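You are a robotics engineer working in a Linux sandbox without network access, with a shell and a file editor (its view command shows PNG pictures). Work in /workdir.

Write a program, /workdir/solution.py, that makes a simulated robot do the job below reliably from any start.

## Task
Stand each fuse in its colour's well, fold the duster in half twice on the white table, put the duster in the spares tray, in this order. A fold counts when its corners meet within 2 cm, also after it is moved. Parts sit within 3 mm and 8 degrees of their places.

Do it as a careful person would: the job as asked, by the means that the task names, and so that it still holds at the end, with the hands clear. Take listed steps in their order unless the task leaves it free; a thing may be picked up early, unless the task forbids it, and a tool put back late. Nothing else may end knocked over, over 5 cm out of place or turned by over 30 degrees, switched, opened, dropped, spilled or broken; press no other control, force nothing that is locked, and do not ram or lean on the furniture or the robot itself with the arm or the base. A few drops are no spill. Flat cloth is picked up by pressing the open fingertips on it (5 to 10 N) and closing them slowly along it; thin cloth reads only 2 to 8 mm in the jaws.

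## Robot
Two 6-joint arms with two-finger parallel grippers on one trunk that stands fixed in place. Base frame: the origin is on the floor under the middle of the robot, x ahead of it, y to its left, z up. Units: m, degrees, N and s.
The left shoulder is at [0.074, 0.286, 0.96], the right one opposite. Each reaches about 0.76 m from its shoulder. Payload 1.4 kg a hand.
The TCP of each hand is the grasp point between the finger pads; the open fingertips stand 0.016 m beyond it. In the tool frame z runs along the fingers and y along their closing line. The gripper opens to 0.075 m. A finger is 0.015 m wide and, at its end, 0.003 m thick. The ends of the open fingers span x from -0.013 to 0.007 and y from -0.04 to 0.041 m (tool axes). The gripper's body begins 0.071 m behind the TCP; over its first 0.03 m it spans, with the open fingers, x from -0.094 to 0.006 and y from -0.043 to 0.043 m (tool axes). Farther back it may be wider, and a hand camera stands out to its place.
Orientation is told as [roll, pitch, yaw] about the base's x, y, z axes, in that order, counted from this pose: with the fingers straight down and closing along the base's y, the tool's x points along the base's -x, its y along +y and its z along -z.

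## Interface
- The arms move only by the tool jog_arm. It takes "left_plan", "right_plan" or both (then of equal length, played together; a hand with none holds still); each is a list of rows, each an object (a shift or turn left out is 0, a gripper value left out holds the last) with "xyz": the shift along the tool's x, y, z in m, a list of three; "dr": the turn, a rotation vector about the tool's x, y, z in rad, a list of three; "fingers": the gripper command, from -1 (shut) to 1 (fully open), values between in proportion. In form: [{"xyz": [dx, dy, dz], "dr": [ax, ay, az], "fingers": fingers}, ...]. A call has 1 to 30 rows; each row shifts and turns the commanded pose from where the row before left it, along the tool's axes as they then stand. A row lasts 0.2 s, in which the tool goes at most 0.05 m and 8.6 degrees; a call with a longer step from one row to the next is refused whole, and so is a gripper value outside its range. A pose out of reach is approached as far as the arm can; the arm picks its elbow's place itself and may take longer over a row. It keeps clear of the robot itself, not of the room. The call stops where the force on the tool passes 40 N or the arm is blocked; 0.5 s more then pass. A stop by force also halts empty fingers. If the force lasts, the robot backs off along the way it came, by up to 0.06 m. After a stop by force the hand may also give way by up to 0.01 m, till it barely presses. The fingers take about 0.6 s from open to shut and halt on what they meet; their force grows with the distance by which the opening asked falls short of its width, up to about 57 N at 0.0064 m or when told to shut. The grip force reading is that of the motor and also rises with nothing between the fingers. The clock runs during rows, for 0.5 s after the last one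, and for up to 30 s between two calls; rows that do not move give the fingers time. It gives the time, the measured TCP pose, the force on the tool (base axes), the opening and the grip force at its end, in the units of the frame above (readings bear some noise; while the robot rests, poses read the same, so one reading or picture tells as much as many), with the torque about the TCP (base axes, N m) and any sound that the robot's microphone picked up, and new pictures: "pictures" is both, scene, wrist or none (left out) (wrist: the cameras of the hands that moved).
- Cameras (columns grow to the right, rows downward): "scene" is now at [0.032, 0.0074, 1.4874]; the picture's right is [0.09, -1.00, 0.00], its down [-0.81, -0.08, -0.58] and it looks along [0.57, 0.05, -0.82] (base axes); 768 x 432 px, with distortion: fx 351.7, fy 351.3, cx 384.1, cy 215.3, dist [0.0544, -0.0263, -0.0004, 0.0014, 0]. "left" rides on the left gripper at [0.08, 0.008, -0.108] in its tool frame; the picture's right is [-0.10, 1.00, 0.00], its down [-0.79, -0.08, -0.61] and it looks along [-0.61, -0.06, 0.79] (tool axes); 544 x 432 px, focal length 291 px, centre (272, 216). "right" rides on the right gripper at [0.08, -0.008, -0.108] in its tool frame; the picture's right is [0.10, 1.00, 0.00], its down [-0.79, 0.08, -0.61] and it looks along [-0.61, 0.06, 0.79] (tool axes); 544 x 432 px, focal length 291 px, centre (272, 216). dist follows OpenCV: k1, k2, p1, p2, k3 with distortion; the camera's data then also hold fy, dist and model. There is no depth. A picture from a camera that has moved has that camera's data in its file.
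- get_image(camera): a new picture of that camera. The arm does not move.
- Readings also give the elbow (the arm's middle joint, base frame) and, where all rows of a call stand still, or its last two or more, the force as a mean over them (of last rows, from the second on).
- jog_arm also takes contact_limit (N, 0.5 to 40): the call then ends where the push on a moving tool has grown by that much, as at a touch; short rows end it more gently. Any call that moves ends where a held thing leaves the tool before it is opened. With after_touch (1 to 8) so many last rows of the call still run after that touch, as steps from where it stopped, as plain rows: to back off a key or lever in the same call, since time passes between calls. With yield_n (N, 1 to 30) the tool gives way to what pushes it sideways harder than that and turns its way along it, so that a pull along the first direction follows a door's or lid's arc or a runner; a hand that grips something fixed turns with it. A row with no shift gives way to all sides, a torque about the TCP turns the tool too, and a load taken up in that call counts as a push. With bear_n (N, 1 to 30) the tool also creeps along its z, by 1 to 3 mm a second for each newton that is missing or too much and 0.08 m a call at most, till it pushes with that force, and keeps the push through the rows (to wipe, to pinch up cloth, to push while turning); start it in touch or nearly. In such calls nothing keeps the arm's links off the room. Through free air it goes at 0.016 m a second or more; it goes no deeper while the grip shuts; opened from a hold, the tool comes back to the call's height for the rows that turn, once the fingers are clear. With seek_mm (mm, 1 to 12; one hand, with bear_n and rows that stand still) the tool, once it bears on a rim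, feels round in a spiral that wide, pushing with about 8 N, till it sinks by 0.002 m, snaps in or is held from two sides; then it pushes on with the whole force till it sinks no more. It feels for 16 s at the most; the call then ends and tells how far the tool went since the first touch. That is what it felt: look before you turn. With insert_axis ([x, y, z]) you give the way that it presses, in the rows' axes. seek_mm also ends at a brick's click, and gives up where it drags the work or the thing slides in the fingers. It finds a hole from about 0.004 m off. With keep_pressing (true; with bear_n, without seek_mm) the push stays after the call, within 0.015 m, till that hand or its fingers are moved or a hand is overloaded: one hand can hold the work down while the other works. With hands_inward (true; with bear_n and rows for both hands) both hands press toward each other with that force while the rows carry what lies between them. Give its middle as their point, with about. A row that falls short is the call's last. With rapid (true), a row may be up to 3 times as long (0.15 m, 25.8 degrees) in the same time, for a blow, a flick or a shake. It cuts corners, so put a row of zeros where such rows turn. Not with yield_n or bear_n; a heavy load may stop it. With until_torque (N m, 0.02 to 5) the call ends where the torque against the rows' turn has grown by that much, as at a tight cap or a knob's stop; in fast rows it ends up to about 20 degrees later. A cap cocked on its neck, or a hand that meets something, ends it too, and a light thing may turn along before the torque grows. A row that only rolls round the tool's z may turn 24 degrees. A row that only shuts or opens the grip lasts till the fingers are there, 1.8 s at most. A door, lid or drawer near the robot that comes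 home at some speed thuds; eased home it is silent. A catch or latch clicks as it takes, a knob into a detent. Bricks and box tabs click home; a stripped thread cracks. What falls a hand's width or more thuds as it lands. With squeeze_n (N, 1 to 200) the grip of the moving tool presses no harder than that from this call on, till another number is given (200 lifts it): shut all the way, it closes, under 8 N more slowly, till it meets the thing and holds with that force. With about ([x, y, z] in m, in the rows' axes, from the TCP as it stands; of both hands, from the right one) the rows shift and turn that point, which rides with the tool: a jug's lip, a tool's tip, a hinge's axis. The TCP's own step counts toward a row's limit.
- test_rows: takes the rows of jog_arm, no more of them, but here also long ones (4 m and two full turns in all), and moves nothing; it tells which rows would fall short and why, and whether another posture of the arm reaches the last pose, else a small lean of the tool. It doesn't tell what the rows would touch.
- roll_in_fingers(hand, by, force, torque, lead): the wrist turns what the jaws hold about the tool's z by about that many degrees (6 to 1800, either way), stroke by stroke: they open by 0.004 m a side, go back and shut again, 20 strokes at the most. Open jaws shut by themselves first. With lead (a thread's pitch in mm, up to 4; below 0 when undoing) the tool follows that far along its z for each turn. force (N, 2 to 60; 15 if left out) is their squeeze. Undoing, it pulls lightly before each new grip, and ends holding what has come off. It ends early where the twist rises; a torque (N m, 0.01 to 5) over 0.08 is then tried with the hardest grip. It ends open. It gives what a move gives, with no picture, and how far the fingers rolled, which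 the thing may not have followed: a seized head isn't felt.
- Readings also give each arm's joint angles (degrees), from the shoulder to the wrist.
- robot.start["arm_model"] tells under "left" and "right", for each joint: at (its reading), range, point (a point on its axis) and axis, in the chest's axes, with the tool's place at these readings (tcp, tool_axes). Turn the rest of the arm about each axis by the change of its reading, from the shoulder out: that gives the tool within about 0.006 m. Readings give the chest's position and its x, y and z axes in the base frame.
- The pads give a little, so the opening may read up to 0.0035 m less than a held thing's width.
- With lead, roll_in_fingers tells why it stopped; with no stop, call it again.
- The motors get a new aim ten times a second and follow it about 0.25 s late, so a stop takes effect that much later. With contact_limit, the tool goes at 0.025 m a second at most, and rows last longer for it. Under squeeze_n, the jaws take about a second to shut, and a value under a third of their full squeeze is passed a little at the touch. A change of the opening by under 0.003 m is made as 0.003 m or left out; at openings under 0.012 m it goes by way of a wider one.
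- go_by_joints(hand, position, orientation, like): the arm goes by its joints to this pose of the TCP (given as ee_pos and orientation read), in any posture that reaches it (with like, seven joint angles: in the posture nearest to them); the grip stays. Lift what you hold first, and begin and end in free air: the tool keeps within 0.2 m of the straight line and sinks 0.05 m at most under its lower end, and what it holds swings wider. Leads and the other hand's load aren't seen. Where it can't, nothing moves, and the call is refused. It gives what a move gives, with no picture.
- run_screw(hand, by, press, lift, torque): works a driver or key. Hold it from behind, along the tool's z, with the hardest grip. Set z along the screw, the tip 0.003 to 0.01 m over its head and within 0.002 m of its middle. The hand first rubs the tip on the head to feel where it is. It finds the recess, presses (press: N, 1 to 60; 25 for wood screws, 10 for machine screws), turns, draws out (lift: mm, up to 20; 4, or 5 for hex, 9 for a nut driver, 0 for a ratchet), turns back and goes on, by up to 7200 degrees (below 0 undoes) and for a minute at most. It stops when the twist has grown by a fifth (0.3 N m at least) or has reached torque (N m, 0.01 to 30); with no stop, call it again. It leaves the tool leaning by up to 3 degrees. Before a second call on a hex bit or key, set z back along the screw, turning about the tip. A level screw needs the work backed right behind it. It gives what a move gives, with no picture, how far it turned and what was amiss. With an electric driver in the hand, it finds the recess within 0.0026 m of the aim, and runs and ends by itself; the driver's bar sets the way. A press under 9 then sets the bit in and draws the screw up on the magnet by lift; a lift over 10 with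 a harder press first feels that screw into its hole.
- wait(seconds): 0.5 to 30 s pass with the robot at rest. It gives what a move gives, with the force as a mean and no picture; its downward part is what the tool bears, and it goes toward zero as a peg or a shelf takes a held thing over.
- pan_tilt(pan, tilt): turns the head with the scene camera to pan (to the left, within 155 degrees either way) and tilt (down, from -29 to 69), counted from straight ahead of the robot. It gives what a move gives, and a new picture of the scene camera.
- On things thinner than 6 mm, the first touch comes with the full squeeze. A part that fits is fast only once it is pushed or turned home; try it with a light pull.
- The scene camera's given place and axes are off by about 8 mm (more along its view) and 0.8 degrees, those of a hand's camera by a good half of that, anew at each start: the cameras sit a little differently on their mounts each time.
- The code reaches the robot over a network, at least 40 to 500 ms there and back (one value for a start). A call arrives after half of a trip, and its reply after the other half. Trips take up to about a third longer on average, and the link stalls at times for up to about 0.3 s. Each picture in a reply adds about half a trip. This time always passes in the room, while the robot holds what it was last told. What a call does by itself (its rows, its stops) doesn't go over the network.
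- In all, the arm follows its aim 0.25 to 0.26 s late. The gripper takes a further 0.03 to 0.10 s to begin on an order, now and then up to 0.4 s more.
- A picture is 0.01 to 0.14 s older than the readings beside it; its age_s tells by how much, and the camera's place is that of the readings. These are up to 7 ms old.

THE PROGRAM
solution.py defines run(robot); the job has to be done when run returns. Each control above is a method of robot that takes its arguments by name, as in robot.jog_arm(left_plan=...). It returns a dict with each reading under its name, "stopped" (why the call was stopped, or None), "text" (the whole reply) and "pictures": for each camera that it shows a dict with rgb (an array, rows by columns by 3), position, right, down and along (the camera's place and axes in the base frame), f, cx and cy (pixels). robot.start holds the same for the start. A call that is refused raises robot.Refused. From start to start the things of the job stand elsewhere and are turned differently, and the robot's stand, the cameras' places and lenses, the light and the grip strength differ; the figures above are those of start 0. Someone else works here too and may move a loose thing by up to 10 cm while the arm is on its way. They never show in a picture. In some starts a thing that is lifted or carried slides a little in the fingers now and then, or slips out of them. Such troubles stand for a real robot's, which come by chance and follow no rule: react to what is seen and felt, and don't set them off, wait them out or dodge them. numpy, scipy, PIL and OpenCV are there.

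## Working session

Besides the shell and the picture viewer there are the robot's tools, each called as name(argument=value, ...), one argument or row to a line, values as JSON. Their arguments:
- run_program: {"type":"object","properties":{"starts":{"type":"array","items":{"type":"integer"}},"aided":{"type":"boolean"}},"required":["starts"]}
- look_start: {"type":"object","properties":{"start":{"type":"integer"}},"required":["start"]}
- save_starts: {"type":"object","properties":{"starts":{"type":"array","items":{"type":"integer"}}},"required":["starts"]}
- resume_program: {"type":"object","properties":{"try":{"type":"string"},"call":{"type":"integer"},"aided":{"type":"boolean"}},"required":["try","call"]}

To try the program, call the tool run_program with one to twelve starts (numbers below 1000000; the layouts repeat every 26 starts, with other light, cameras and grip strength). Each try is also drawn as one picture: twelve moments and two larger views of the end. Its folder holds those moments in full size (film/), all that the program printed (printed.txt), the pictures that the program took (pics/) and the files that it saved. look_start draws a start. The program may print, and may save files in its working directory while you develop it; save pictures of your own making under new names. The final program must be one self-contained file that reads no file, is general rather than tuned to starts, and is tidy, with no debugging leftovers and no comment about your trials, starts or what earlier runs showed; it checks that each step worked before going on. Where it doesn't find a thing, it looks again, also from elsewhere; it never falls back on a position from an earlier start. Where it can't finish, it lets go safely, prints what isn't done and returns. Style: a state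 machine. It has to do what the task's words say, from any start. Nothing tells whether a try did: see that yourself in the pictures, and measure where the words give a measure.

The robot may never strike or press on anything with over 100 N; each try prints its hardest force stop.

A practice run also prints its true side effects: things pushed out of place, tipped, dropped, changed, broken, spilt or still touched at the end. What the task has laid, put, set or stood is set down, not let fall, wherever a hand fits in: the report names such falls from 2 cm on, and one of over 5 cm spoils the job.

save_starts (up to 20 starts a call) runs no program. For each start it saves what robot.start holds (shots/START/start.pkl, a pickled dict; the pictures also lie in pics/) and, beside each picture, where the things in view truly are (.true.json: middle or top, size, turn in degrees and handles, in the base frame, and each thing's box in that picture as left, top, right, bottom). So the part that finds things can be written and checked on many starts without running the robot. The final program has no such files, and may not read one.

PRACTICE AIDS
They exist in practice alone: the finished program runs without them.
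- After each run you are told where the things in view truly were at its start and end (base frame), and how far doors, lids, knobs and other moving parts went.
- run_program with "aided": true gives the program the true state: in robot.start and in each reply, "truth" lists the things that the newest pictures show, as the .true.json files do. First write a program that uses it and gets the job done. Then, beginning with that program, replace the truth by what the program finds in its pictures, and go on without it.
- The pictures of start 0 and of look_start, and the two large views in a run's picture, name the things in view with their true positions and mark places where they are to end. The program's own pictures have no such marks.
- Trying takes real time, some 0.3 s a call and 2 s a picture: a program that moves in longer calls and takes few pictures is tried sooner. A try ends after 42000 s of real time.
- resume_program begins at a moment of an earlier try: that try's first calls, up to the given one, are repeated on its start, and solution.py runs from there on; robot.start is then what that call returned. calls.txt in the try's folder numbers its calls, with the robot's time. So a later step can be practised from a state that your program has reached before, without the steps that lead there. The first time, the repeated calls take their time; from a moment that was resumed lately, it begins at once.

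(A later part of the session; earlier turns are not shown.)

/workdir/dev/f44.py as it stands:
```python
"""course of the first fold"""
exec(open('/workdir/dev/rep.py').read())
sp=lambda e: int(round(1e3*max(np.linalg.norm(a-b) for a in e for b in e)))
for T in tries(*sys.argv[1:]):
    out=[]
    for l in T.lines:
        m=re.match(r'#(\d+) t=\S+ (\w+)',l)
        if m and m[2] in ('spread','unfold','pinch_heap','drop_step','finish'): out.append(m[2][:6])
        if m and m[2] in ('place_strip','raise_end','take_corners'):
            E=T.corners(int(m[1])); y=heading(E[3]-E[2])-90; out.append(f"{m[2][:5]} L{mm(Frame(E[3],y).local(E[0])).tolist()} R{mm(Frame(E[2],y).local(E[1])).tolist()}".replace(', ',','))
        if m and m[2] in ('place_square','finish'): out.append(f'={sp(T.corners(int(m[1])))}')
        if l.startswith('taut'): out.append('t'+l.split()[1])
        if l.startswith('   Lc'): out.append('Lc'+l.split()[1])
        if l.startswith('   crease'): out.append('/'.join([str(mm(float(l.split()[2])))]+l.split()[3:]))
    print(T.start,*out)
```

run_program(
  starts=[1665,1667,1669,1671,1673,1675,1677,1679,1680,1683,1685,1687],
  aided=true,
)

```text
start 1665: the program ran to its end; ended at 329 s after 195 calls; force stops 0; side effects: none; picture: runs/142_start1665/film.png
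truly, at the start (base frame, m): green spare fuse middle [0.306, -0.33, 0.769], turned -76.0 degrees; red spare fuse middle [0.301, -0.127, 0.769], turned -52.0 degrees; blue spare fuse middle [0.342, -0.467, 0.769], turned -68.0 degrees; yellow spare fuse middle [0.304, -0.233, 0.769], turned -93.0 degrees; white spare fuse middle [0.323, -0.42, 0.769], turned -92.0 degrees; duster middle [0.469, 0.184, 0.762], its own corners [[0.407, 0.269, 0.741], [0.392, 0.139, 0.768], [0.453, 0.082, 0.741], [0.573, 0.306, 0.741]], 29% lying open; white table top [0.533, -0.021, 0.74], turned -81.0 degrees; spares tray top [0.574, -0.318, 0.744], turned -81.0 degrees; spares tray middle [0.544, -0.323, 0.755], turned -81.0 degrees
truly, at the end (base frame, m): green spare fuse middle [0.306, -0.33, 0.769], turned -76.0 degrees; red spare fuse middle [0.301, -0.127, 0.769], turned -52.0 degrees; blue spare fuse middle [0.342, -0.467, 0.769], turned -68.0 degrees; yellow spare fuse middle [0.304, -0.233, 0.769], turned -93.0 degrees; white spare fuse middle [0.323, -0.42, 0.769], turned -92.0 degrees; duster middle [0.571, -0.333, 0.749], its own corners [[0.498, -0.231, 0.746], [0.497, -0.238, 0.748], [0.494, -0.24, 0.756], [0.496, -0.235, 0.745]], 25% lying open; white table top [0.533, -0.021, 0.74], turned -81.0 degrees; spares tray top [0.574, -0.318, 0.744], turned -81.0 degrees; spares tray middle [0.544, -0.323, 0.755], turned -81.0 degrees
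Not done: stand the fuses in their wells

start 1667: the program ran to its end; ended at 352 s after 199 calls; force stops 0; side effects: none; picture: runs/142_start1667/film.png
truly, at the start (base frame, m): green spare fuse middle [0.298, -0.284, 0.769], turned -94.0 degrees; red spare fuse middle [0.269, -0.168, 0.769], turned -86.0 degrees; blue spare fuse middle [0.311, -0.423, 0.769], turned -100.0 degrees; yellow spare fuse middle [0.285, -0.218, 0.769], turned -92.0 degrees; white spare fuse middle [0.3, -0.333, 0.769], turned -75.0 degrees; duster middle [0.479, 0.199, 0.762], its own corners [[0.423, 0.288, 0.741], [0.398, 0.16, 0.768], [0.455, 0.098, 0.741], [0.592, 0.312, 0.741]], 29% lying open; white table top [0.527, -0.01, 0.74], turned -86.0 degrees; spares tray top [0.545, -0.31, 0.744], turned -86.0 degrees; spares tray middle [0.514, -0.312, 0.755], turned -86.0 degrees
truly, at the end (base frame, m): green spare fuse middle [0.298, -0.284, 0.769], turned -94.0 degrees; red spare fuse middle [0.269, -0.168, 0.769], turned -86.0 degrees; blue spare fuse middle [0.311, -0.423, 0.769], turned -100.0 degrees; yellow spare fuse middle [0.285, -0.218, 0.769], turned -92.0 degrees; white spare fuse middle [0.3, -0.333, 0.769], turned -75.0 degrees; duster middle [0.543, -0.315, 0.749], its own corners [[0.448, -0.237, 0.746], [0.446, -0.237, 0.748], [0.446, -0.238, 0.75], [0.449, -0.24, 0.745]], 26% lying open; white table top [0.527, -0.01, 0.74], turned -86.0 degrees; spares tray top [0.545, -0.31, 0.744], turned -86.0 degrees; spares tray middle [0.514, -0.312, 0.755], turned -86.0 degrees
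Not done: stand the fuses in their wells

start 1669: the program ran to its end; ended at 428 s after 201 calls; force stops 0; side effects: none; picture: runs/142_start1669/film.png
truly, at the start (base frame, m): green spare fuse middle [0.278, -0.343, 0.769], turned -86.0 degrees; red spare fuse middle [0.401, -0.155, 0.769], turned -119.0 degrees; blue spare fuse middle [0.302, -0.462, 0.769], turned -82.0 degrees; yellow spare fuse middle [0.286, -0.249, 0.769], turned -69.0 degrees; white spare fuse middle [0.277, -0.414, 0.769], turned -82.0 degrees; duster middle [0.454, 0.16, 0.762], its own corners [[0.396, 0.248, 0.741], [0.374, 0.119, 0.768], [0.433, 0.059, 0.741], [0.563, 0.277, 0.741]], 29% lying open; white table top [0.508, -0.047, 0.74], turned -84.0 degrees; spares tray top [0.534, -0.346, 0.744], turned -84.0 degrees; spares tray middle [0.504, -0.349, 0.755], turned -84.0 degrees
truly, at the end (base frame, m): green spare fuse middle [0.278, -0.343, 0.769], turned -86.0 degrees; red spare fuse middle [0.401, -0.155, 0.769], turned -119.0 degrees; blue spare fuse middle [0.302, -0.462, 0.769], turned -82.0 degrees; yellow spare fuse middle [0.286, -0.249, 0.769], turned -69.0 degrees; white spare fuse middle [0.277, -0.414, 0.769], turned -82.0 degrees; duster middle [0.529, -0.352, 0.749], its own corners [[0.44, -0.268, 0.746], [0.44, -0.265, 0.748], [0.44, -0.267, 0.755], [0.439, -0.27, 0.745]], 25% lying open; white table top [0.508, -0.047, 0.74], turned -84.0 degrees; spares tray top [0.534, -0.346, 0.744], turned -84.0 degrees; spares tray middle [0.504, -0.349, 0.755], turned -84.0 degrees
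Not done: stand the fuses in their wells

start 1671: the program ran to its end; ended at 397 s after 199 calls; force stops 0; side effects: none; picture: runs/142_start1671/film.png
truly, at the start (base frame, m): green spare fuse middle [0.346, -0.268, 0.769], turned -77.0 degrees; red spare fuse middle [0.345, -0.072, 0.769], turned -89.0 degrees; blue spare fuse middle [0.474, -0.442, 0.769], turned -98.0 degrees; yellow spare fuse middle [0.299, -0.18, 0.769], turned -73.0 degrees; white spare fuse middle [0.337, -0.315, 0.769], turned -67.0 degrees; duster middle [0.425, 0.256, 0.762], its own corners [[0.354, 0.333, 0.741], [0.354, 0.203, 0.768], [0.421, 0.153, 0.741], [0.514, 0.389, 0.741]], 29% lying open; white table top [0.513, 0.06, 0.74], turned -75.0 degrees; spares tray top [0.589, -0.23, 0.744], turned -75.0 degrees; spares tray middle [0.559, -0.238, 0.755], turned -75.0 degrees
truly, at the end (base frame, m): green spare fuse middle [0.346, -0.268, 0.769], turned -77.0 degrees; red spare fuse middle [0.345, -0.072, 0.769], turned -89.0 degrees; blue spare fuse middle [0.474, -0.442, 0.769], turned -98.0 degrees; yellow spare fuse middle [0.299, -0.18, 0.769], turned -73.0 degrees; white spare fuse middle [0.337, -0.315, 0.769], turned -67.0 degrees; duster middle [0.579, -0.229, 0.749], its own corners [[0.5, -0.13, 0.746], [0.499, -0.133, 0.747], [0.499, -0.138, 0.755], [0.497, -0.135, 0.745]], 26% lying open; white table top [0.513, 0.06, 0.74], turned -75.0 degrees; spares tray top [0.589, -0.23, 0.744], turned -75.0 degrees; spares tray middle [0.559, -0.238, 0.755], turned -75.0 degrees
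Not done: stand the fuses in their wells

start 1673: the program ran to its end; ended at 419 s after 197 calls; force stops 0; side effects: none; picture: runs/142_start1673/film.png
truly, at the start (base frame, m): green spare fuse middle [0.271, -0.331, 0.769], turned -81.0 degrees; red spare fuse middle [0.283, -0.128, 0.769], turned -116.0 degrees; blue spare fuse middle [0.303, -0.453, 0.769], turned -103.0 degrees; yellow spare fuse middle [0.26, -0.198, 0.769], turned -113.0 degrees; white spare fuse middle [0.3, -0.408, 0.769], turned -74.0 degrees; duster middle [0.437, 0.182, 0.762], its own corners [[0.376, 0.267, 0.741], [0.359, 0.138, 0.768], [0.42, 0.08, 0.741], [0.542, 0.303, 0.741]], 29% lying open; white table top [0.5, -0.024, 0.74], turned -82.0 degrees; spares tray top [0.538, -0.321, 0.744], turned -82.0 degrees; spares tray middle [0.507, -0.326, 0.755], turned -82.0 degrees
truly, at the end (base frame, m): green spare fuse middle [0.271, -0.331, 0.769], turned -81.0 degrees; red spare fuse middle [0.283, -0.128, 0.769], turned -116.0 degrees; blue spare fuse middle [0.303, -0.453, 0.769], turned -103.0 degrees; yellow spare fuse middle [0.26, -0.198, 0.769], turned -113.0 degrees; white spare fuse middle [0.3, -0.408, 0.769], turned -74.0 degrees; duster middle [0.535, -0.327, 0.749], its own corners [[0.443, -0.244, 0.747], [0.443, -0.248, 0.748], [0.44, -0.247, 0.75], [0.445, -0.248, 0.745]], 26% lying open; white table top [0.5, -0.024, 0.74], turned -82.0 degrees; spares tray top [0.538, -0.321, 0.744], turned -82.0 degrees; spares tray middle [0.507, -0.326, 0.755], turned -82.0 degrees
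Not done: stand the fuses in their wells

start 1675: the program ran to its end; ended at 383 s after 198 calls; force stops 0; side effects: none; picture: runs/142_start1675/film.png
truly, at the start (base frame, m): green spare fuse middle [0.34, -0.308, 0.769], turned -90.0 degrees; red spare fuse middle [0.375, -0.114, 0.769], turned -90.0 degrees; blue spare fuse middle [0.396, -0.472, 0.769], turned -76.0 degrees; yellow spare fuse middle [0.33, -0.229, 0.769], turned -88.0 degrees; white spare fuse middle [0.348, -0.383, 0.769], turned -77.0 degrees; duster middle [0.446, 0.207, 0.762], its own corners [[0.376, 0.285, 0.741], [0.373, 0.155, 0.768], [0.44, 0.104, 0.741], [0.538, 0.338, 0.741]], 29% lying open; white table top [0.529, 0.009, 0.74], turned -76.0 degrees; spares tray top [0.597, -0.283, 0.744], turned -76.0 degrees; spares tray middle [0.567, -0.291, 0.755], turned -76.0 degrees
truly, at the end (base frame, m): green spare fuse middle [0.34, -0.308, 0.769], turned -90.0 degrees; red spare fuse middle [0.375, -0.114, 0.769], turned -90.0 degrees; blue spare fuse middle [0.396, -0.472, 0.769], turned -76.0 degrees; yellow spare fuse middle [0.33, -0.229, 0.769], turned -88.0 degrees; white spare fuse middle [0.348, -0.383, 0.769], turned -77.0 degrees; duster middle [0.592, -0.301, 0.751], its own corners [[0.524, -0.204, 0.746], [0.524, -0.192, 0.746], [0.52, -0.199, 0.751], [0.522, -0.206, 0.745]], 25% lying open; white table top [0.529, 0.009, 0.74], turned -76.0 degrees; spares tray top [0.597, -0.283, 0.744], turned -76.0 degrees; spares tray middle [0.567, -0.291, 0.755], turned -76.0 degrees
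Not done: stand the fuses in their wells

start 1677: the program ran to its end; ended at 358 s after 203 calls; force stops 0; side effects: none; picture: runs/142_start1677/film.png
truly, at the start (base frame, m): green spare fuse middle [0.347, -0.313, 0.769], turned -78.0 degrees; red spare fuse middle [0.381, -0.116, 0.769], turned -55.0 degrees; blue spare fuse middle [0.384, -0.422, 0.769], turned -68.0 degrees; yellow spare fuse middle [0.3, -0.123, 0.769], turned -52.0 degrees; white spare fuse middle [0.33, -0.269, 0.769], turned -44.0 degrees; duster middle [0.439, 0.206, 0.762], its own corners [[0.367, 0.283, 0.741], [0.368, 0.153, 0.768], [0.435, 0.103, 0.741], [0.528, 0.339, 0.741]], 29% lying open; white table top [0.527, 0.011, 0.74], turned -75.0 degrees; spares tray top [0.603, -0.28, 0.744], turned -75.0 degrees; spares tray middle [0.573, -0.288, 0.755], turned -75.0 degrees
truly, at the end (base frame, m): green spare fuse middle [0.347, -0.313, 0.769], turned -78.0 degrees; red spare fuse middle [0.381, -0.116, 0.769], turned -55.0 degrees; blue spare fuse middle [0.384, -0.422, 0.769], turned -68.0 degrees; yellow spare fuse middle [0.3, -0.123, 0.769], turned -52.0 degrees; white spare fuse middle [0.33, -0.269, 0.769], turned -44.0 degrees; duster middle [0.597, -0.297, 0.752], its own corners [[0.525, -0.205, 0.748], [0.528, -0.192, 0.747], [0.526, -0.196, 0.751], [0.525, -0.202, 0.747]], 25% lying open; white table top [0.527, 0.011, 0.74], turned -75.0 degrees; spares tray top [0.603, -0.28, 0.744], turned -75.0 degrees; spares tray middle [0.573, -0.288, 0.755], turned -75.0 degrees
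Not done: stand the fuses in their wells

start 1679: the program ran to its end; ended at 362 s after 198 calls; force stops 0; side effects: none; picture: runs/142_start1679/film.png
truly, at the start (base frame, m): green spare fuse middle [0.32, -0.288, 0.769], turned -56.0 degrees; red spare fuse middle [0.3, -0.082, 0.769], turned -102.0 degrees; blue spare fuse middle [0.361, -0.422, 0.769], turned -104.0 degrees; yellow spare fuse middle [0.318, -0.231, 0.769], turned -62.0 degrees; white spare fuse middle [0.347, -0.367, 0.769], turned -88.0 degrees; duster middle [0.415, 0.23, 0.762], its own corners [[0.344, 0.307, 0.741], [0.344, 0.177, 0.768], [0.411, 0.127, 0.741], [0.504, 0.363, 0.741]], 29% lying open; white table top [0.503, 0.034, 0.74], turned -75.0 degrees; spares tray top [0.578, -0.256, 0.744], turned -75.0 degrees; spares tray middle [0.548, -0.264, 0.755], turned -75.0 degrees
truly, at the end (base frame, m): green spare fuse middle [0.32, -0.288, 0.769], turned -56.0 degrees; red spare fuse middle [0.3, -0.082, 0.769], turned -102.0 degrees; blue spare fuse middle [0.361, -0.422, 0.769], turned -104.0 degrees; yellow spare fuse middle [0.318, -0.231, 0.769], turned -62.0 degrees; white spare fuse middle [0.347, -0.367, 0.769], turned -88.0 degrees; duster middle [0.574, -0.271, 0.749], its own corners [[0.49, -0.183, 0.747], [0.489, -0.181, 0.748], [0.488, -0.182, 0.754], [0.49, -0.186, 0.745]], 25% lying open; white table top [0.503, 0.034, 0.74], turned -75.0 degrees; spares tray top [0.578, -0.256, 0.744], turned -75.0 degrees; spares tray middle [0.548, -0.264, 0.755], turned -75.0 degrees
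Not done: stand the fuses in their wells

start 1680: the program ran to its end; ended at 508 s after 260 calls; force stops 1, the hardest at 40 N; side effects: none; picture: runs/142_start1680/film.png
truly, at the start (base frame, m): green spare fuse middle [0.306, -0.284, 0.769], turned -70.0 degrees; red spare fuse middle [0.279, -0.124, 0.769], turned -102.0 degrees; blue spare fuse middle [0.499, -0.452, 0.769], turned -71.0 degrees; yellow spare fuse middle [0.332, -0.216, 0.769], turned -81.0 degrees; white spare fuse middle [0.342, -0.345, 0.769], turned -86.0 degrees; duster middle [0.42, 0.24, 0.762], its own corners [[0.349, 0.317, 0.741], [0.347, 0.187, 0.768], [0.414, 0.136, 0.741], [0.51, 0.371, 0.741]], 29% lying open; white table top [0.505, 0.043, 0.74], turned -75.0 degrees; spares tray top [0.576, -0.249, 0.744], turned -75.0 degrees; spares tray middle [0.546, -0.257, 0.755], turned -75.0 degrees
truly, at the end (base frame, m): green spare fuse middle [0.306, -0.284, 0.769], turned -70.0 degrees; red spare fuse middle [0.279, -0.124, 0.769], turned -102.0 degrees; blue spare fuse middle [0.499, -0.452, 0.769], turned -71.0 degrees; yellow spare fuse middle [0.332, -0.216, 0.769], turned -81.0 degrees; white spare fuse middle [0.342, -0.345, 0.769], turned -86.0 degrees; duster middle [0.573, -0.26, 0.749], its own corners [[0.482, -0.179, 0.747], [0.474, -0.182, 0.746], [0.473, -0.188, 0.748], [0.483, -0.179, 0.745]], 26% lying open; white table top [0.505, 0.043, 0.74], turned -75.0 degrees; spares tray top [0.576, -0.249, 0.744], turned -75.0 degrees; spares tray middle [0.546, -0.257, 0.755], turned -75.0 degrees
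Not done: stand the fuses in their wells

start 1683: the program ran to its end; ended at 326 s after 196 calls; force stops 0; side effects: none; picture: runs/142_start1683/film.png
truly, at the start (base frame, m): green spare fuse middle [0.291, -0.306, 0.769], turned -87.0 degrees; red spare fuse middle [0.353, -0.138, 0.769], turned -96.0 degrees; blue spare fuse middle [0.422, -0.507, 0.769], turned -84.0 degrees; yellow spare fuse middle [0.283, -0.181, 0.769], turned -100.0 degrees; white spare fuse middle [0.318, -0.396, 0.769], turned -75.0 degrees; duster middle [0.466, 0.178, 0.762], its own corners [[0.407, 0.265, 0.741], [0.388, 0.136, 0.768], [0.448, 0.077, 0.741], [0.573, 0.297, 0.741]], 29% lying open; white table top [0.525, -0.028, 0.74], turned -83.0 degrees; spares tray top [0.558, -0.326, 0.744], turned -83.0 degrees; spares tray middle [0.527, -0.33, 0.755], turned -83.0 degrees
truly, at the end (base frame, m): green spare fuse middle [0.291, -0.306, 0.769], turned -87.0 degrees; red spare fuse middle [0.353, -0.138, 0.769], turned -96.0 degrees; blue spare fuse middle [0.422, -0.507, 0.769], turned -84.0 degrees; yellow spare fuse middle [0.283, -0.181, 0.769], turned -100.0 degrees; white spare fuse middle [0.318, -0.396, 0.769], turned -75.0 degrees; duster middle [0.555, -0.331, 0.749], its own corners [[0.481, -0.228, 0.747], [0.487, -0.227, 0.747], [0.485, -0.23, 0.755], [0.478, -0.234, 0.745]], 26% lying open; white table top [0.525, -0.028, 0.74], turned -83.0 degrees; spares tray top [0.558, -0.326, 0.744], turned -83.0 degrees; spares tray middle [0.527, -0.33, 0.755], turned -83.0 degrees
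Not done: stand the fuses in their wells

start 1685: the program ran to its end; ended at 352 s after 198 calls; force stops 0; side effects: none; picture: runs/142_start1685/film.png
truly, at the start (base frame, m): green spare fuse middle [0.276, -0.317, 0.769], turned -78.0 degrees; red spare fuse middle [0.289, -0.129, 0.769], turned -100.0 degrees; blue spare fuse middle [0.366, -0.522, 0.769], turned -104.0 degrees; yellow spare fuse middle [0.236, -0.159, 0.769], turned -85.0 degrees; white spare fuse middle [0.256, -0.412, 0.769], turned -71.0 degrees; duster middle [0.447, 0.17, 0.762], its own corners [[0.39, 0.258, 0.741], [0.367, 0.13, 0.768], [0.424, 0.069, 0.741], [0.558, 0.284, 0.741]], 29% lying open; white table top [0.497, -0.039, 0.74], turned -85.0 degrees; spares tray top [0.519, -0.338, 0.744], turned -85.0 degrees; spares tray middle [0.488, -0.341, 0.755], turned -85.0 degrees
truly, at the end (base frame, m): green spare fuse middle [0.276, -0.317, 0.769], turned -78.0 degrees; red spare fuse middle [0.289, -0.129, 0.769], turned -100.0 degrees; blue spare fuse middle [0.366, -0.522, 0.769], turned -104.0 degrees; yellow spare fuse middle [0.236, -0.159, 0.769], turned -85.0 degrees; white spare fuse middle [0.256, -0.412, 0.769], turned -71.0 degrees; duster middle [0.519, -0.346, 0.749], its own corners [[0.423, -0.269, 0.747], [0.425, -0.269, 0.748], [0.424, -0.27, 0.755], [0.424, -0.271, 0.745]], 26% lying open; white table top [0.497, -0.039, 0.74], turned -85.0 degrees; spares tray top [0.519, -0.338, 0.744], turned -85.0 degrees; spares tray middle [0.488, -0.341, 0.755], turned -85.0 degrees
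Not done: stand the fuses in their wells

start 1687: the program ran to its end; ended at 339 s after 200 calls; force stops 0; side effects: none; picture: runs/142_start1687/film.png
truly, at the start (base frame, m): green spare fuse middle [0.413, -0.256, 0.769], turned -87.0 degrees; red spare fuse middle [0.463, -0.034, 0.769], turned -60.0 degrees; blue spare fuse middle [0.441, -0.379, 0.769], turned -74.0 degrees; yellow spare fuse middle [0.423, -0.125, 0.769], turned -63.0 degrees; white spare fuse middle [0.44, -0.297, 0.769], turned -100.0 degrees; duster middle [0.571, 0.246, 0.762], its own corners [[0.508, 0.33, 0.741], [0.493, 0.201, 0.768], [0.555, 0.144, 0.741], [0.674, 0.368, 0.741]], 29% lying open; white table top [0.636, 0.041, 0.74], turned -81.0 degrees; spares tray top [0.677, -0.256, 0.744], turned -81.0 degrees; spares tray middle [0.647, -0.26, 0.755], turned -81.0 degrees
truly, at the end (base frame, m): green spare fuse middle [0.413, -0.256, 0.769], turned -87.0 degrees; red spare fuse middle [0.463, -0.034, 0.769], turned -60.0 degrees; blue spare fuse middle [0.441, -0.379, 0.769], turned -74.0 degrees; yellow spare fuse middle [0.423, -0.125, 0.769], turned -63.0 degrees; white spare fuse middle [0.44, -0.297, 0.769], turned -100.0 degrees; duster middle [0.677, -0.267, 0.749], its own corners [[0.59, -0.177, 0.747], [0.596, -0.175, 0.747], [0.594, -0.181, 0.756], [0.59, -0.181, 0.745]], 25% lying open; white table top [0.636, 0.041, 0.74], turned -81.0 degrees; spares tray top [0.677, -0.256, 0.744], turned -81.0 degrees; spares tray middle [0.647, -0.26, 0.755], turned -81.0 degrees
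Not done: stand the fuses in their wells
```

```bash
cd /workdir && R=$(ls runs | tail -1 | cut -c1-3) && echo $R && cp -r src /tmp/src_$R && python dev/f44.py $R | sed 's/raise L[^ ]* R[^ ]* //' && python dev/f50.py $R
```

```text
142
1665 pinch_ spread t355 190/100/101 place L[1,8] R[1,6] take_ L[2,7] R[4,12] =16 finish =14
1667 pinch_ spread t347 192/101/100 place L[-2,4] R[4,7] take_ L[-2,4] R[3,8] =29 finish =6
1669 pinch_ spread t349 185/102/102 place L[5,1] R[4,6] take_ L[3,1] R[5,6] =12 finish =10
1671 pinch_ spread t352 184/99/100 place L[1,11] R[5,3] take_ L[2,10] R[2,11] =12 finish =12
1673 pinch_ spread t343 191/100/98 place L[-3,3] R[7,5] take_ L[-2,3] R[7,5] =12 finish =7
1675 pinch_ spread t354 190/100/102 place L[1,9] R[5,1] take_ L[2,7] R[4,6] =20 finish =14
1677 pinch_ spread t345 188/102/103 place L[-6,3] R[4,9] take_ L[-3,0] R[2,7] =14 finish =13
1679 pinch_ spread t347 189/101/101 place L[-2,7] R[5,7] take_ L[-1,6] R[4,10] =12 finish =10
1680 pinch_ spread t342 186/101/102 place L[-2,4] R[6,5] take_ L[-2,2] R[7,7] drop_s place L[-3,2] R[-2,3] raise L[-2,3] R[-1,4] take_ L[-1,2] R[6,5] =13 finish =14
1683 pinch_ spread t355 189/99/101 place L[1,7] R[3,5] take_ L[3,9] R[2,9] =14 finish =13
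1685 pinch_ spread t347 186/102/98 place L[0,6] R[6,2] take_ L[0,5] R[4,7] =11 finish =10
1687 pinch_ spread t339 186/100/102 place L[5,3] R[3,7] take_ L[0,6] R[3,8] =12 finish =12
142 1680 w 6.2 d [17, -6] z [10, 3] est 0.01874 held 2.6  [[3 -23 9] [0 -29 9]] = 13
142 1667 w 4.7 d [18, -4] z [9, 1] est 0.01684 held 2.6  [[-32 -11 7] [-31 -19 8]] = 29
142 1683 w 6.0 d [19, -5] z [11, 1] est 0.01773 held 2.5  [[-35 -18 17] [-37 -24 17]] = 14
142 1665 w 7.3 d [21, -4] z [23, 17] est 0.024 held 2.4  [[-31 -12 11] [-34 -21 12]] = 16
142 1669 w 6.6 d [21, -4] z [8, 1] est 0.01885 held 2.5  [[-12 -27 9] [-13 -32 9]] = 12
142 1679 w 6.5 d [21, -7] z [15, 6] est 0.02033 held 2.6  [[-11 -29 12] [-14 -35 12]] = 12
142 1671 w 7.2 d [22, -8] z [17, 8] est 0.02597 held 2.4  [[-8 -21 6] [-11 -31 6]] = 12
142 1687 w 6.6 d [23, -6] z [14, 1] est 0.02114 held 2.4  [[-9 -21 28] [-12 -27 29]] = 12
142 1673 w 6.3 d [24, -3] z [6, 1] est 0.01968 held 2.6  [[-10 -24 8] [-13 -29 9]] = 12
142 1675 w 6.5 d [25, -5] z [6, 1] est 0.01916 held 2.5  [[-11 -15 6] [-14 -19 6]] = 20
142 1685 w 6.1 d [27, -6] z [10, 1] est 0.02542 held 2.6  [[-18 -19 8] [-18 -25 7]] = 11
142 1680 w 7.1 d [32, -7] z [8, 1] est 0.02731 held 1.9  [[8 -13 4] [-9 -10 -13]] = drop
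142 1677 w 7.3 d [33, -14] z [11, 1] est 0.0254 held 2.5  [[-8 -39 15] [-12 -44 16]] = 14
```

```bash
cd /workdir && ls src && wc -l src/*.py && grep -n "to the left of" -B4 -A8 src/e_job.py; python dev/build.py final && awk 'length>110 {print FILENAME": "FNR": "$0}' solution.py; wc solution.py
```

```text
a_geom.py
b_vision.py
c_rig.py
d_cloth_vision.py
e_job.py
f_cloth_job.py
z_main.py
   272 src/a_geom.py
   342 src/b_vision.py
   283 src/c_rig.py
   177 src/d_cloth_vision.py
   407 src/e_job.py
   565 src/f_cloth_job.py
     5 src/z_main.py
  2051 total
2007 lines
  2007  12063 105239 solution.py
```

```bash
cd /workdir && sed -n 1,110p src/e_job.py
```

```text
# ------------------------------------------------------------------------------------- the job

# Views of the wells for calibrating: yaw, lean to the left, distance, slant.
RING_VIEWS = {'right': ((0, 0, 0.28, 17), (55, 0, 0.24, 17), (95, 0, 0.25, 17), (-55, 0, 0.24, 17),
                        (0, 16, 0.24, 17), (0, -16, 0.24, 17)),
              'left': ((-60, 0, 0.42, 24), (-110, 0, 0.34, 24), (-70, 0, 0.30, 20), (-15, 0, 0.34, 24))}
# Where to look for a fuse, from the middle well: ahead, to the left.
SEARCH_PLACES = ((-0.09, 0), (-0.09, -0.14), (0.03, -0.14), (0.02, 0), (-0.09, 0.16), (0.05, 0.22),
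                 (0.16, 0), (-0.05, 0.36))
FUSE_OPENING = 0.042

# The first fold (m): how far inside its corner each hand pinches, and how far behind and to the
# left of the free corner it comes down, so that the held corner falls onto that.
EDGE_PINCH = {'left': 0.045, 'right': 0.034}
EDGE_INSET = {'left': 0.025, 'right': 0.007}
# How far the line of each pinch is turned off its corner's diagonal (degrees, to the left).
EDGE_TURN = {'left': 16, 'right': 0}
# The second fold (ahead, to the left, up): where the left hand pinches, from the strip's far right
# corner, and where the fingertips come down, from its near left corner.
CREASE_PINCH = (-0.022, 0.045)
LANDING = {'left': (0.144, -0.053, 0.031), 'right': (0.036, -0.043, 0.022)}
# The folded duster: where it is held down to smooth and to slide it, from its near right corner;
# how deep it is gripped.
SMOOTHING_PIN, SQUARE_PIN, SQUARE_BITE = (0.148, 0.118), (0.075, 0.115), 0.036
# The least that layers of the duster read in the jaws.
TWO_LAYERS, FOUR_LAYERS = 0.0022, 0.0032


def fuse_hold(fuse, axes):
    """The TCP for gripping a fuse: as deep as its well lets the fingers go, or the ground."""
    hold = fuse.middle + 0.0085 * UP if fuse.lies else fuse.top - 0.017 * UP
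    return hold + axes @ [0.004, 0.0, 0.001]


class Job:
    """The state machine. Each state is a method that does a step and returns the next state."""

    def __init__(self, robot):
        self.rig, self.tries = Rig(robot), collections.Counter()
        self.tray = None
        self.loose, self.seated = {}, set()     # the fuses on the table; the colours in their wells
        self.fuse = self.held = None            # the fuse in work, and as it sits in the tool's axes
        self.grasp = None                       # the tool's axes for picking it up and for its well
        self.bench = self.place = None          # where the first and the second fold are made
        self.duster = self.corners = None       # its near right corner, and the corners to be taken
        self.pinches, self.yaws = {}, {}        # how the hands took the cloth, and how they carry it
        self.span = None                        # between the hands, with the held edge taut
        self.felt = {}                          # the table's height as each hand has felt it
        self.refolds = []                       # what each repeat of the first fold adds to inset and sway
        self.folds, self.stowed = 0, False

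    def run(self, state):
        while state:
            try:
                state = state()
            except (Trouble, self.rig.robot.Refused) as trouble:
                print('Stopped:', trouble)
                state = None if state == self.give_up else self.give_up
        steps = {'stand the fuses in their wells': len(self.seated) == len(COLOURS),
                 'fold the duster twice': self.folds == 2, 'put the duster in the tray': self.stowed}
        to_do = [step for step, done in steps.items() if not done]
        print('Not done: ' + '; '.join(to_do) if to_do else 'The job is done.')

    def attempt(self, what, limit):
        self.tries[what] += 1
        if self.tries[what] > limit:
            raise Trouble(f'could not {what}')
        return self.tries[what]

    def level(self, height):
        return self.tray.table + height

    def park(self, hands=HANDS):
        """Take hands out of the head's view, but not beyond the ends of the table."""
        right = self.tray.origin[1] - 0.15 if self.tray else -0.38
        places = {'left': np.array([0.27, 0.46, 0.96]), 'right': np.array([0.27, max(right, -0.48), 0.96])}
        away = {hand: (places[hand], tool(0)) for hand in hands
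                if np.linalg.norm(self.rig.pose(hand)[0] - places[hand]) > 0.03}
        if away:
            self.rig.travel(away, self.level(0.14) if self.tray else 0.94)

    def turn_head(self, attempt):
        """Look another way, differently at each attempt."""
        pan, tilt = self.rig.robot.start['head pan, tilt']
        self.rig.robot.pan_tilt(pan=pan + (-20, 10, -8)[attempt % 3],
                                tilt=min(tilt + (4, -6)[attempt % 2], 68))

    def give_up(self):
        """Set down what the hands hold, let go and draw back."""
        for hand in HANDS:
            if self.tray and 0.001 < self.rig.opening(hand) < 0.025:
                position, axes = self.rig.pose(hand)
                self.rig.move({hand: [(at_level(position, self.level(0.02)), axes)]}, contact_limit=4)
            self.rig.grip([hand], FUSE_OPENING)
        self.park()

    # -------------------------------------------------------------------------- calibration

    def find_tray(self):
        attempt = self.attempt('find the tray', 6)
        self.tray = None
        self.park()
        self.rig.grip(HANDS, FULL_OPENING)
        if attempt > 1:
            self.turn_head(attempt)
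        view = self.rig.picture('scene')
        self.tray = tray_from_rings(view, find_rings(view))
        return self.calibrate if self.tray else self.find_tray

    def calibrate(self):
```

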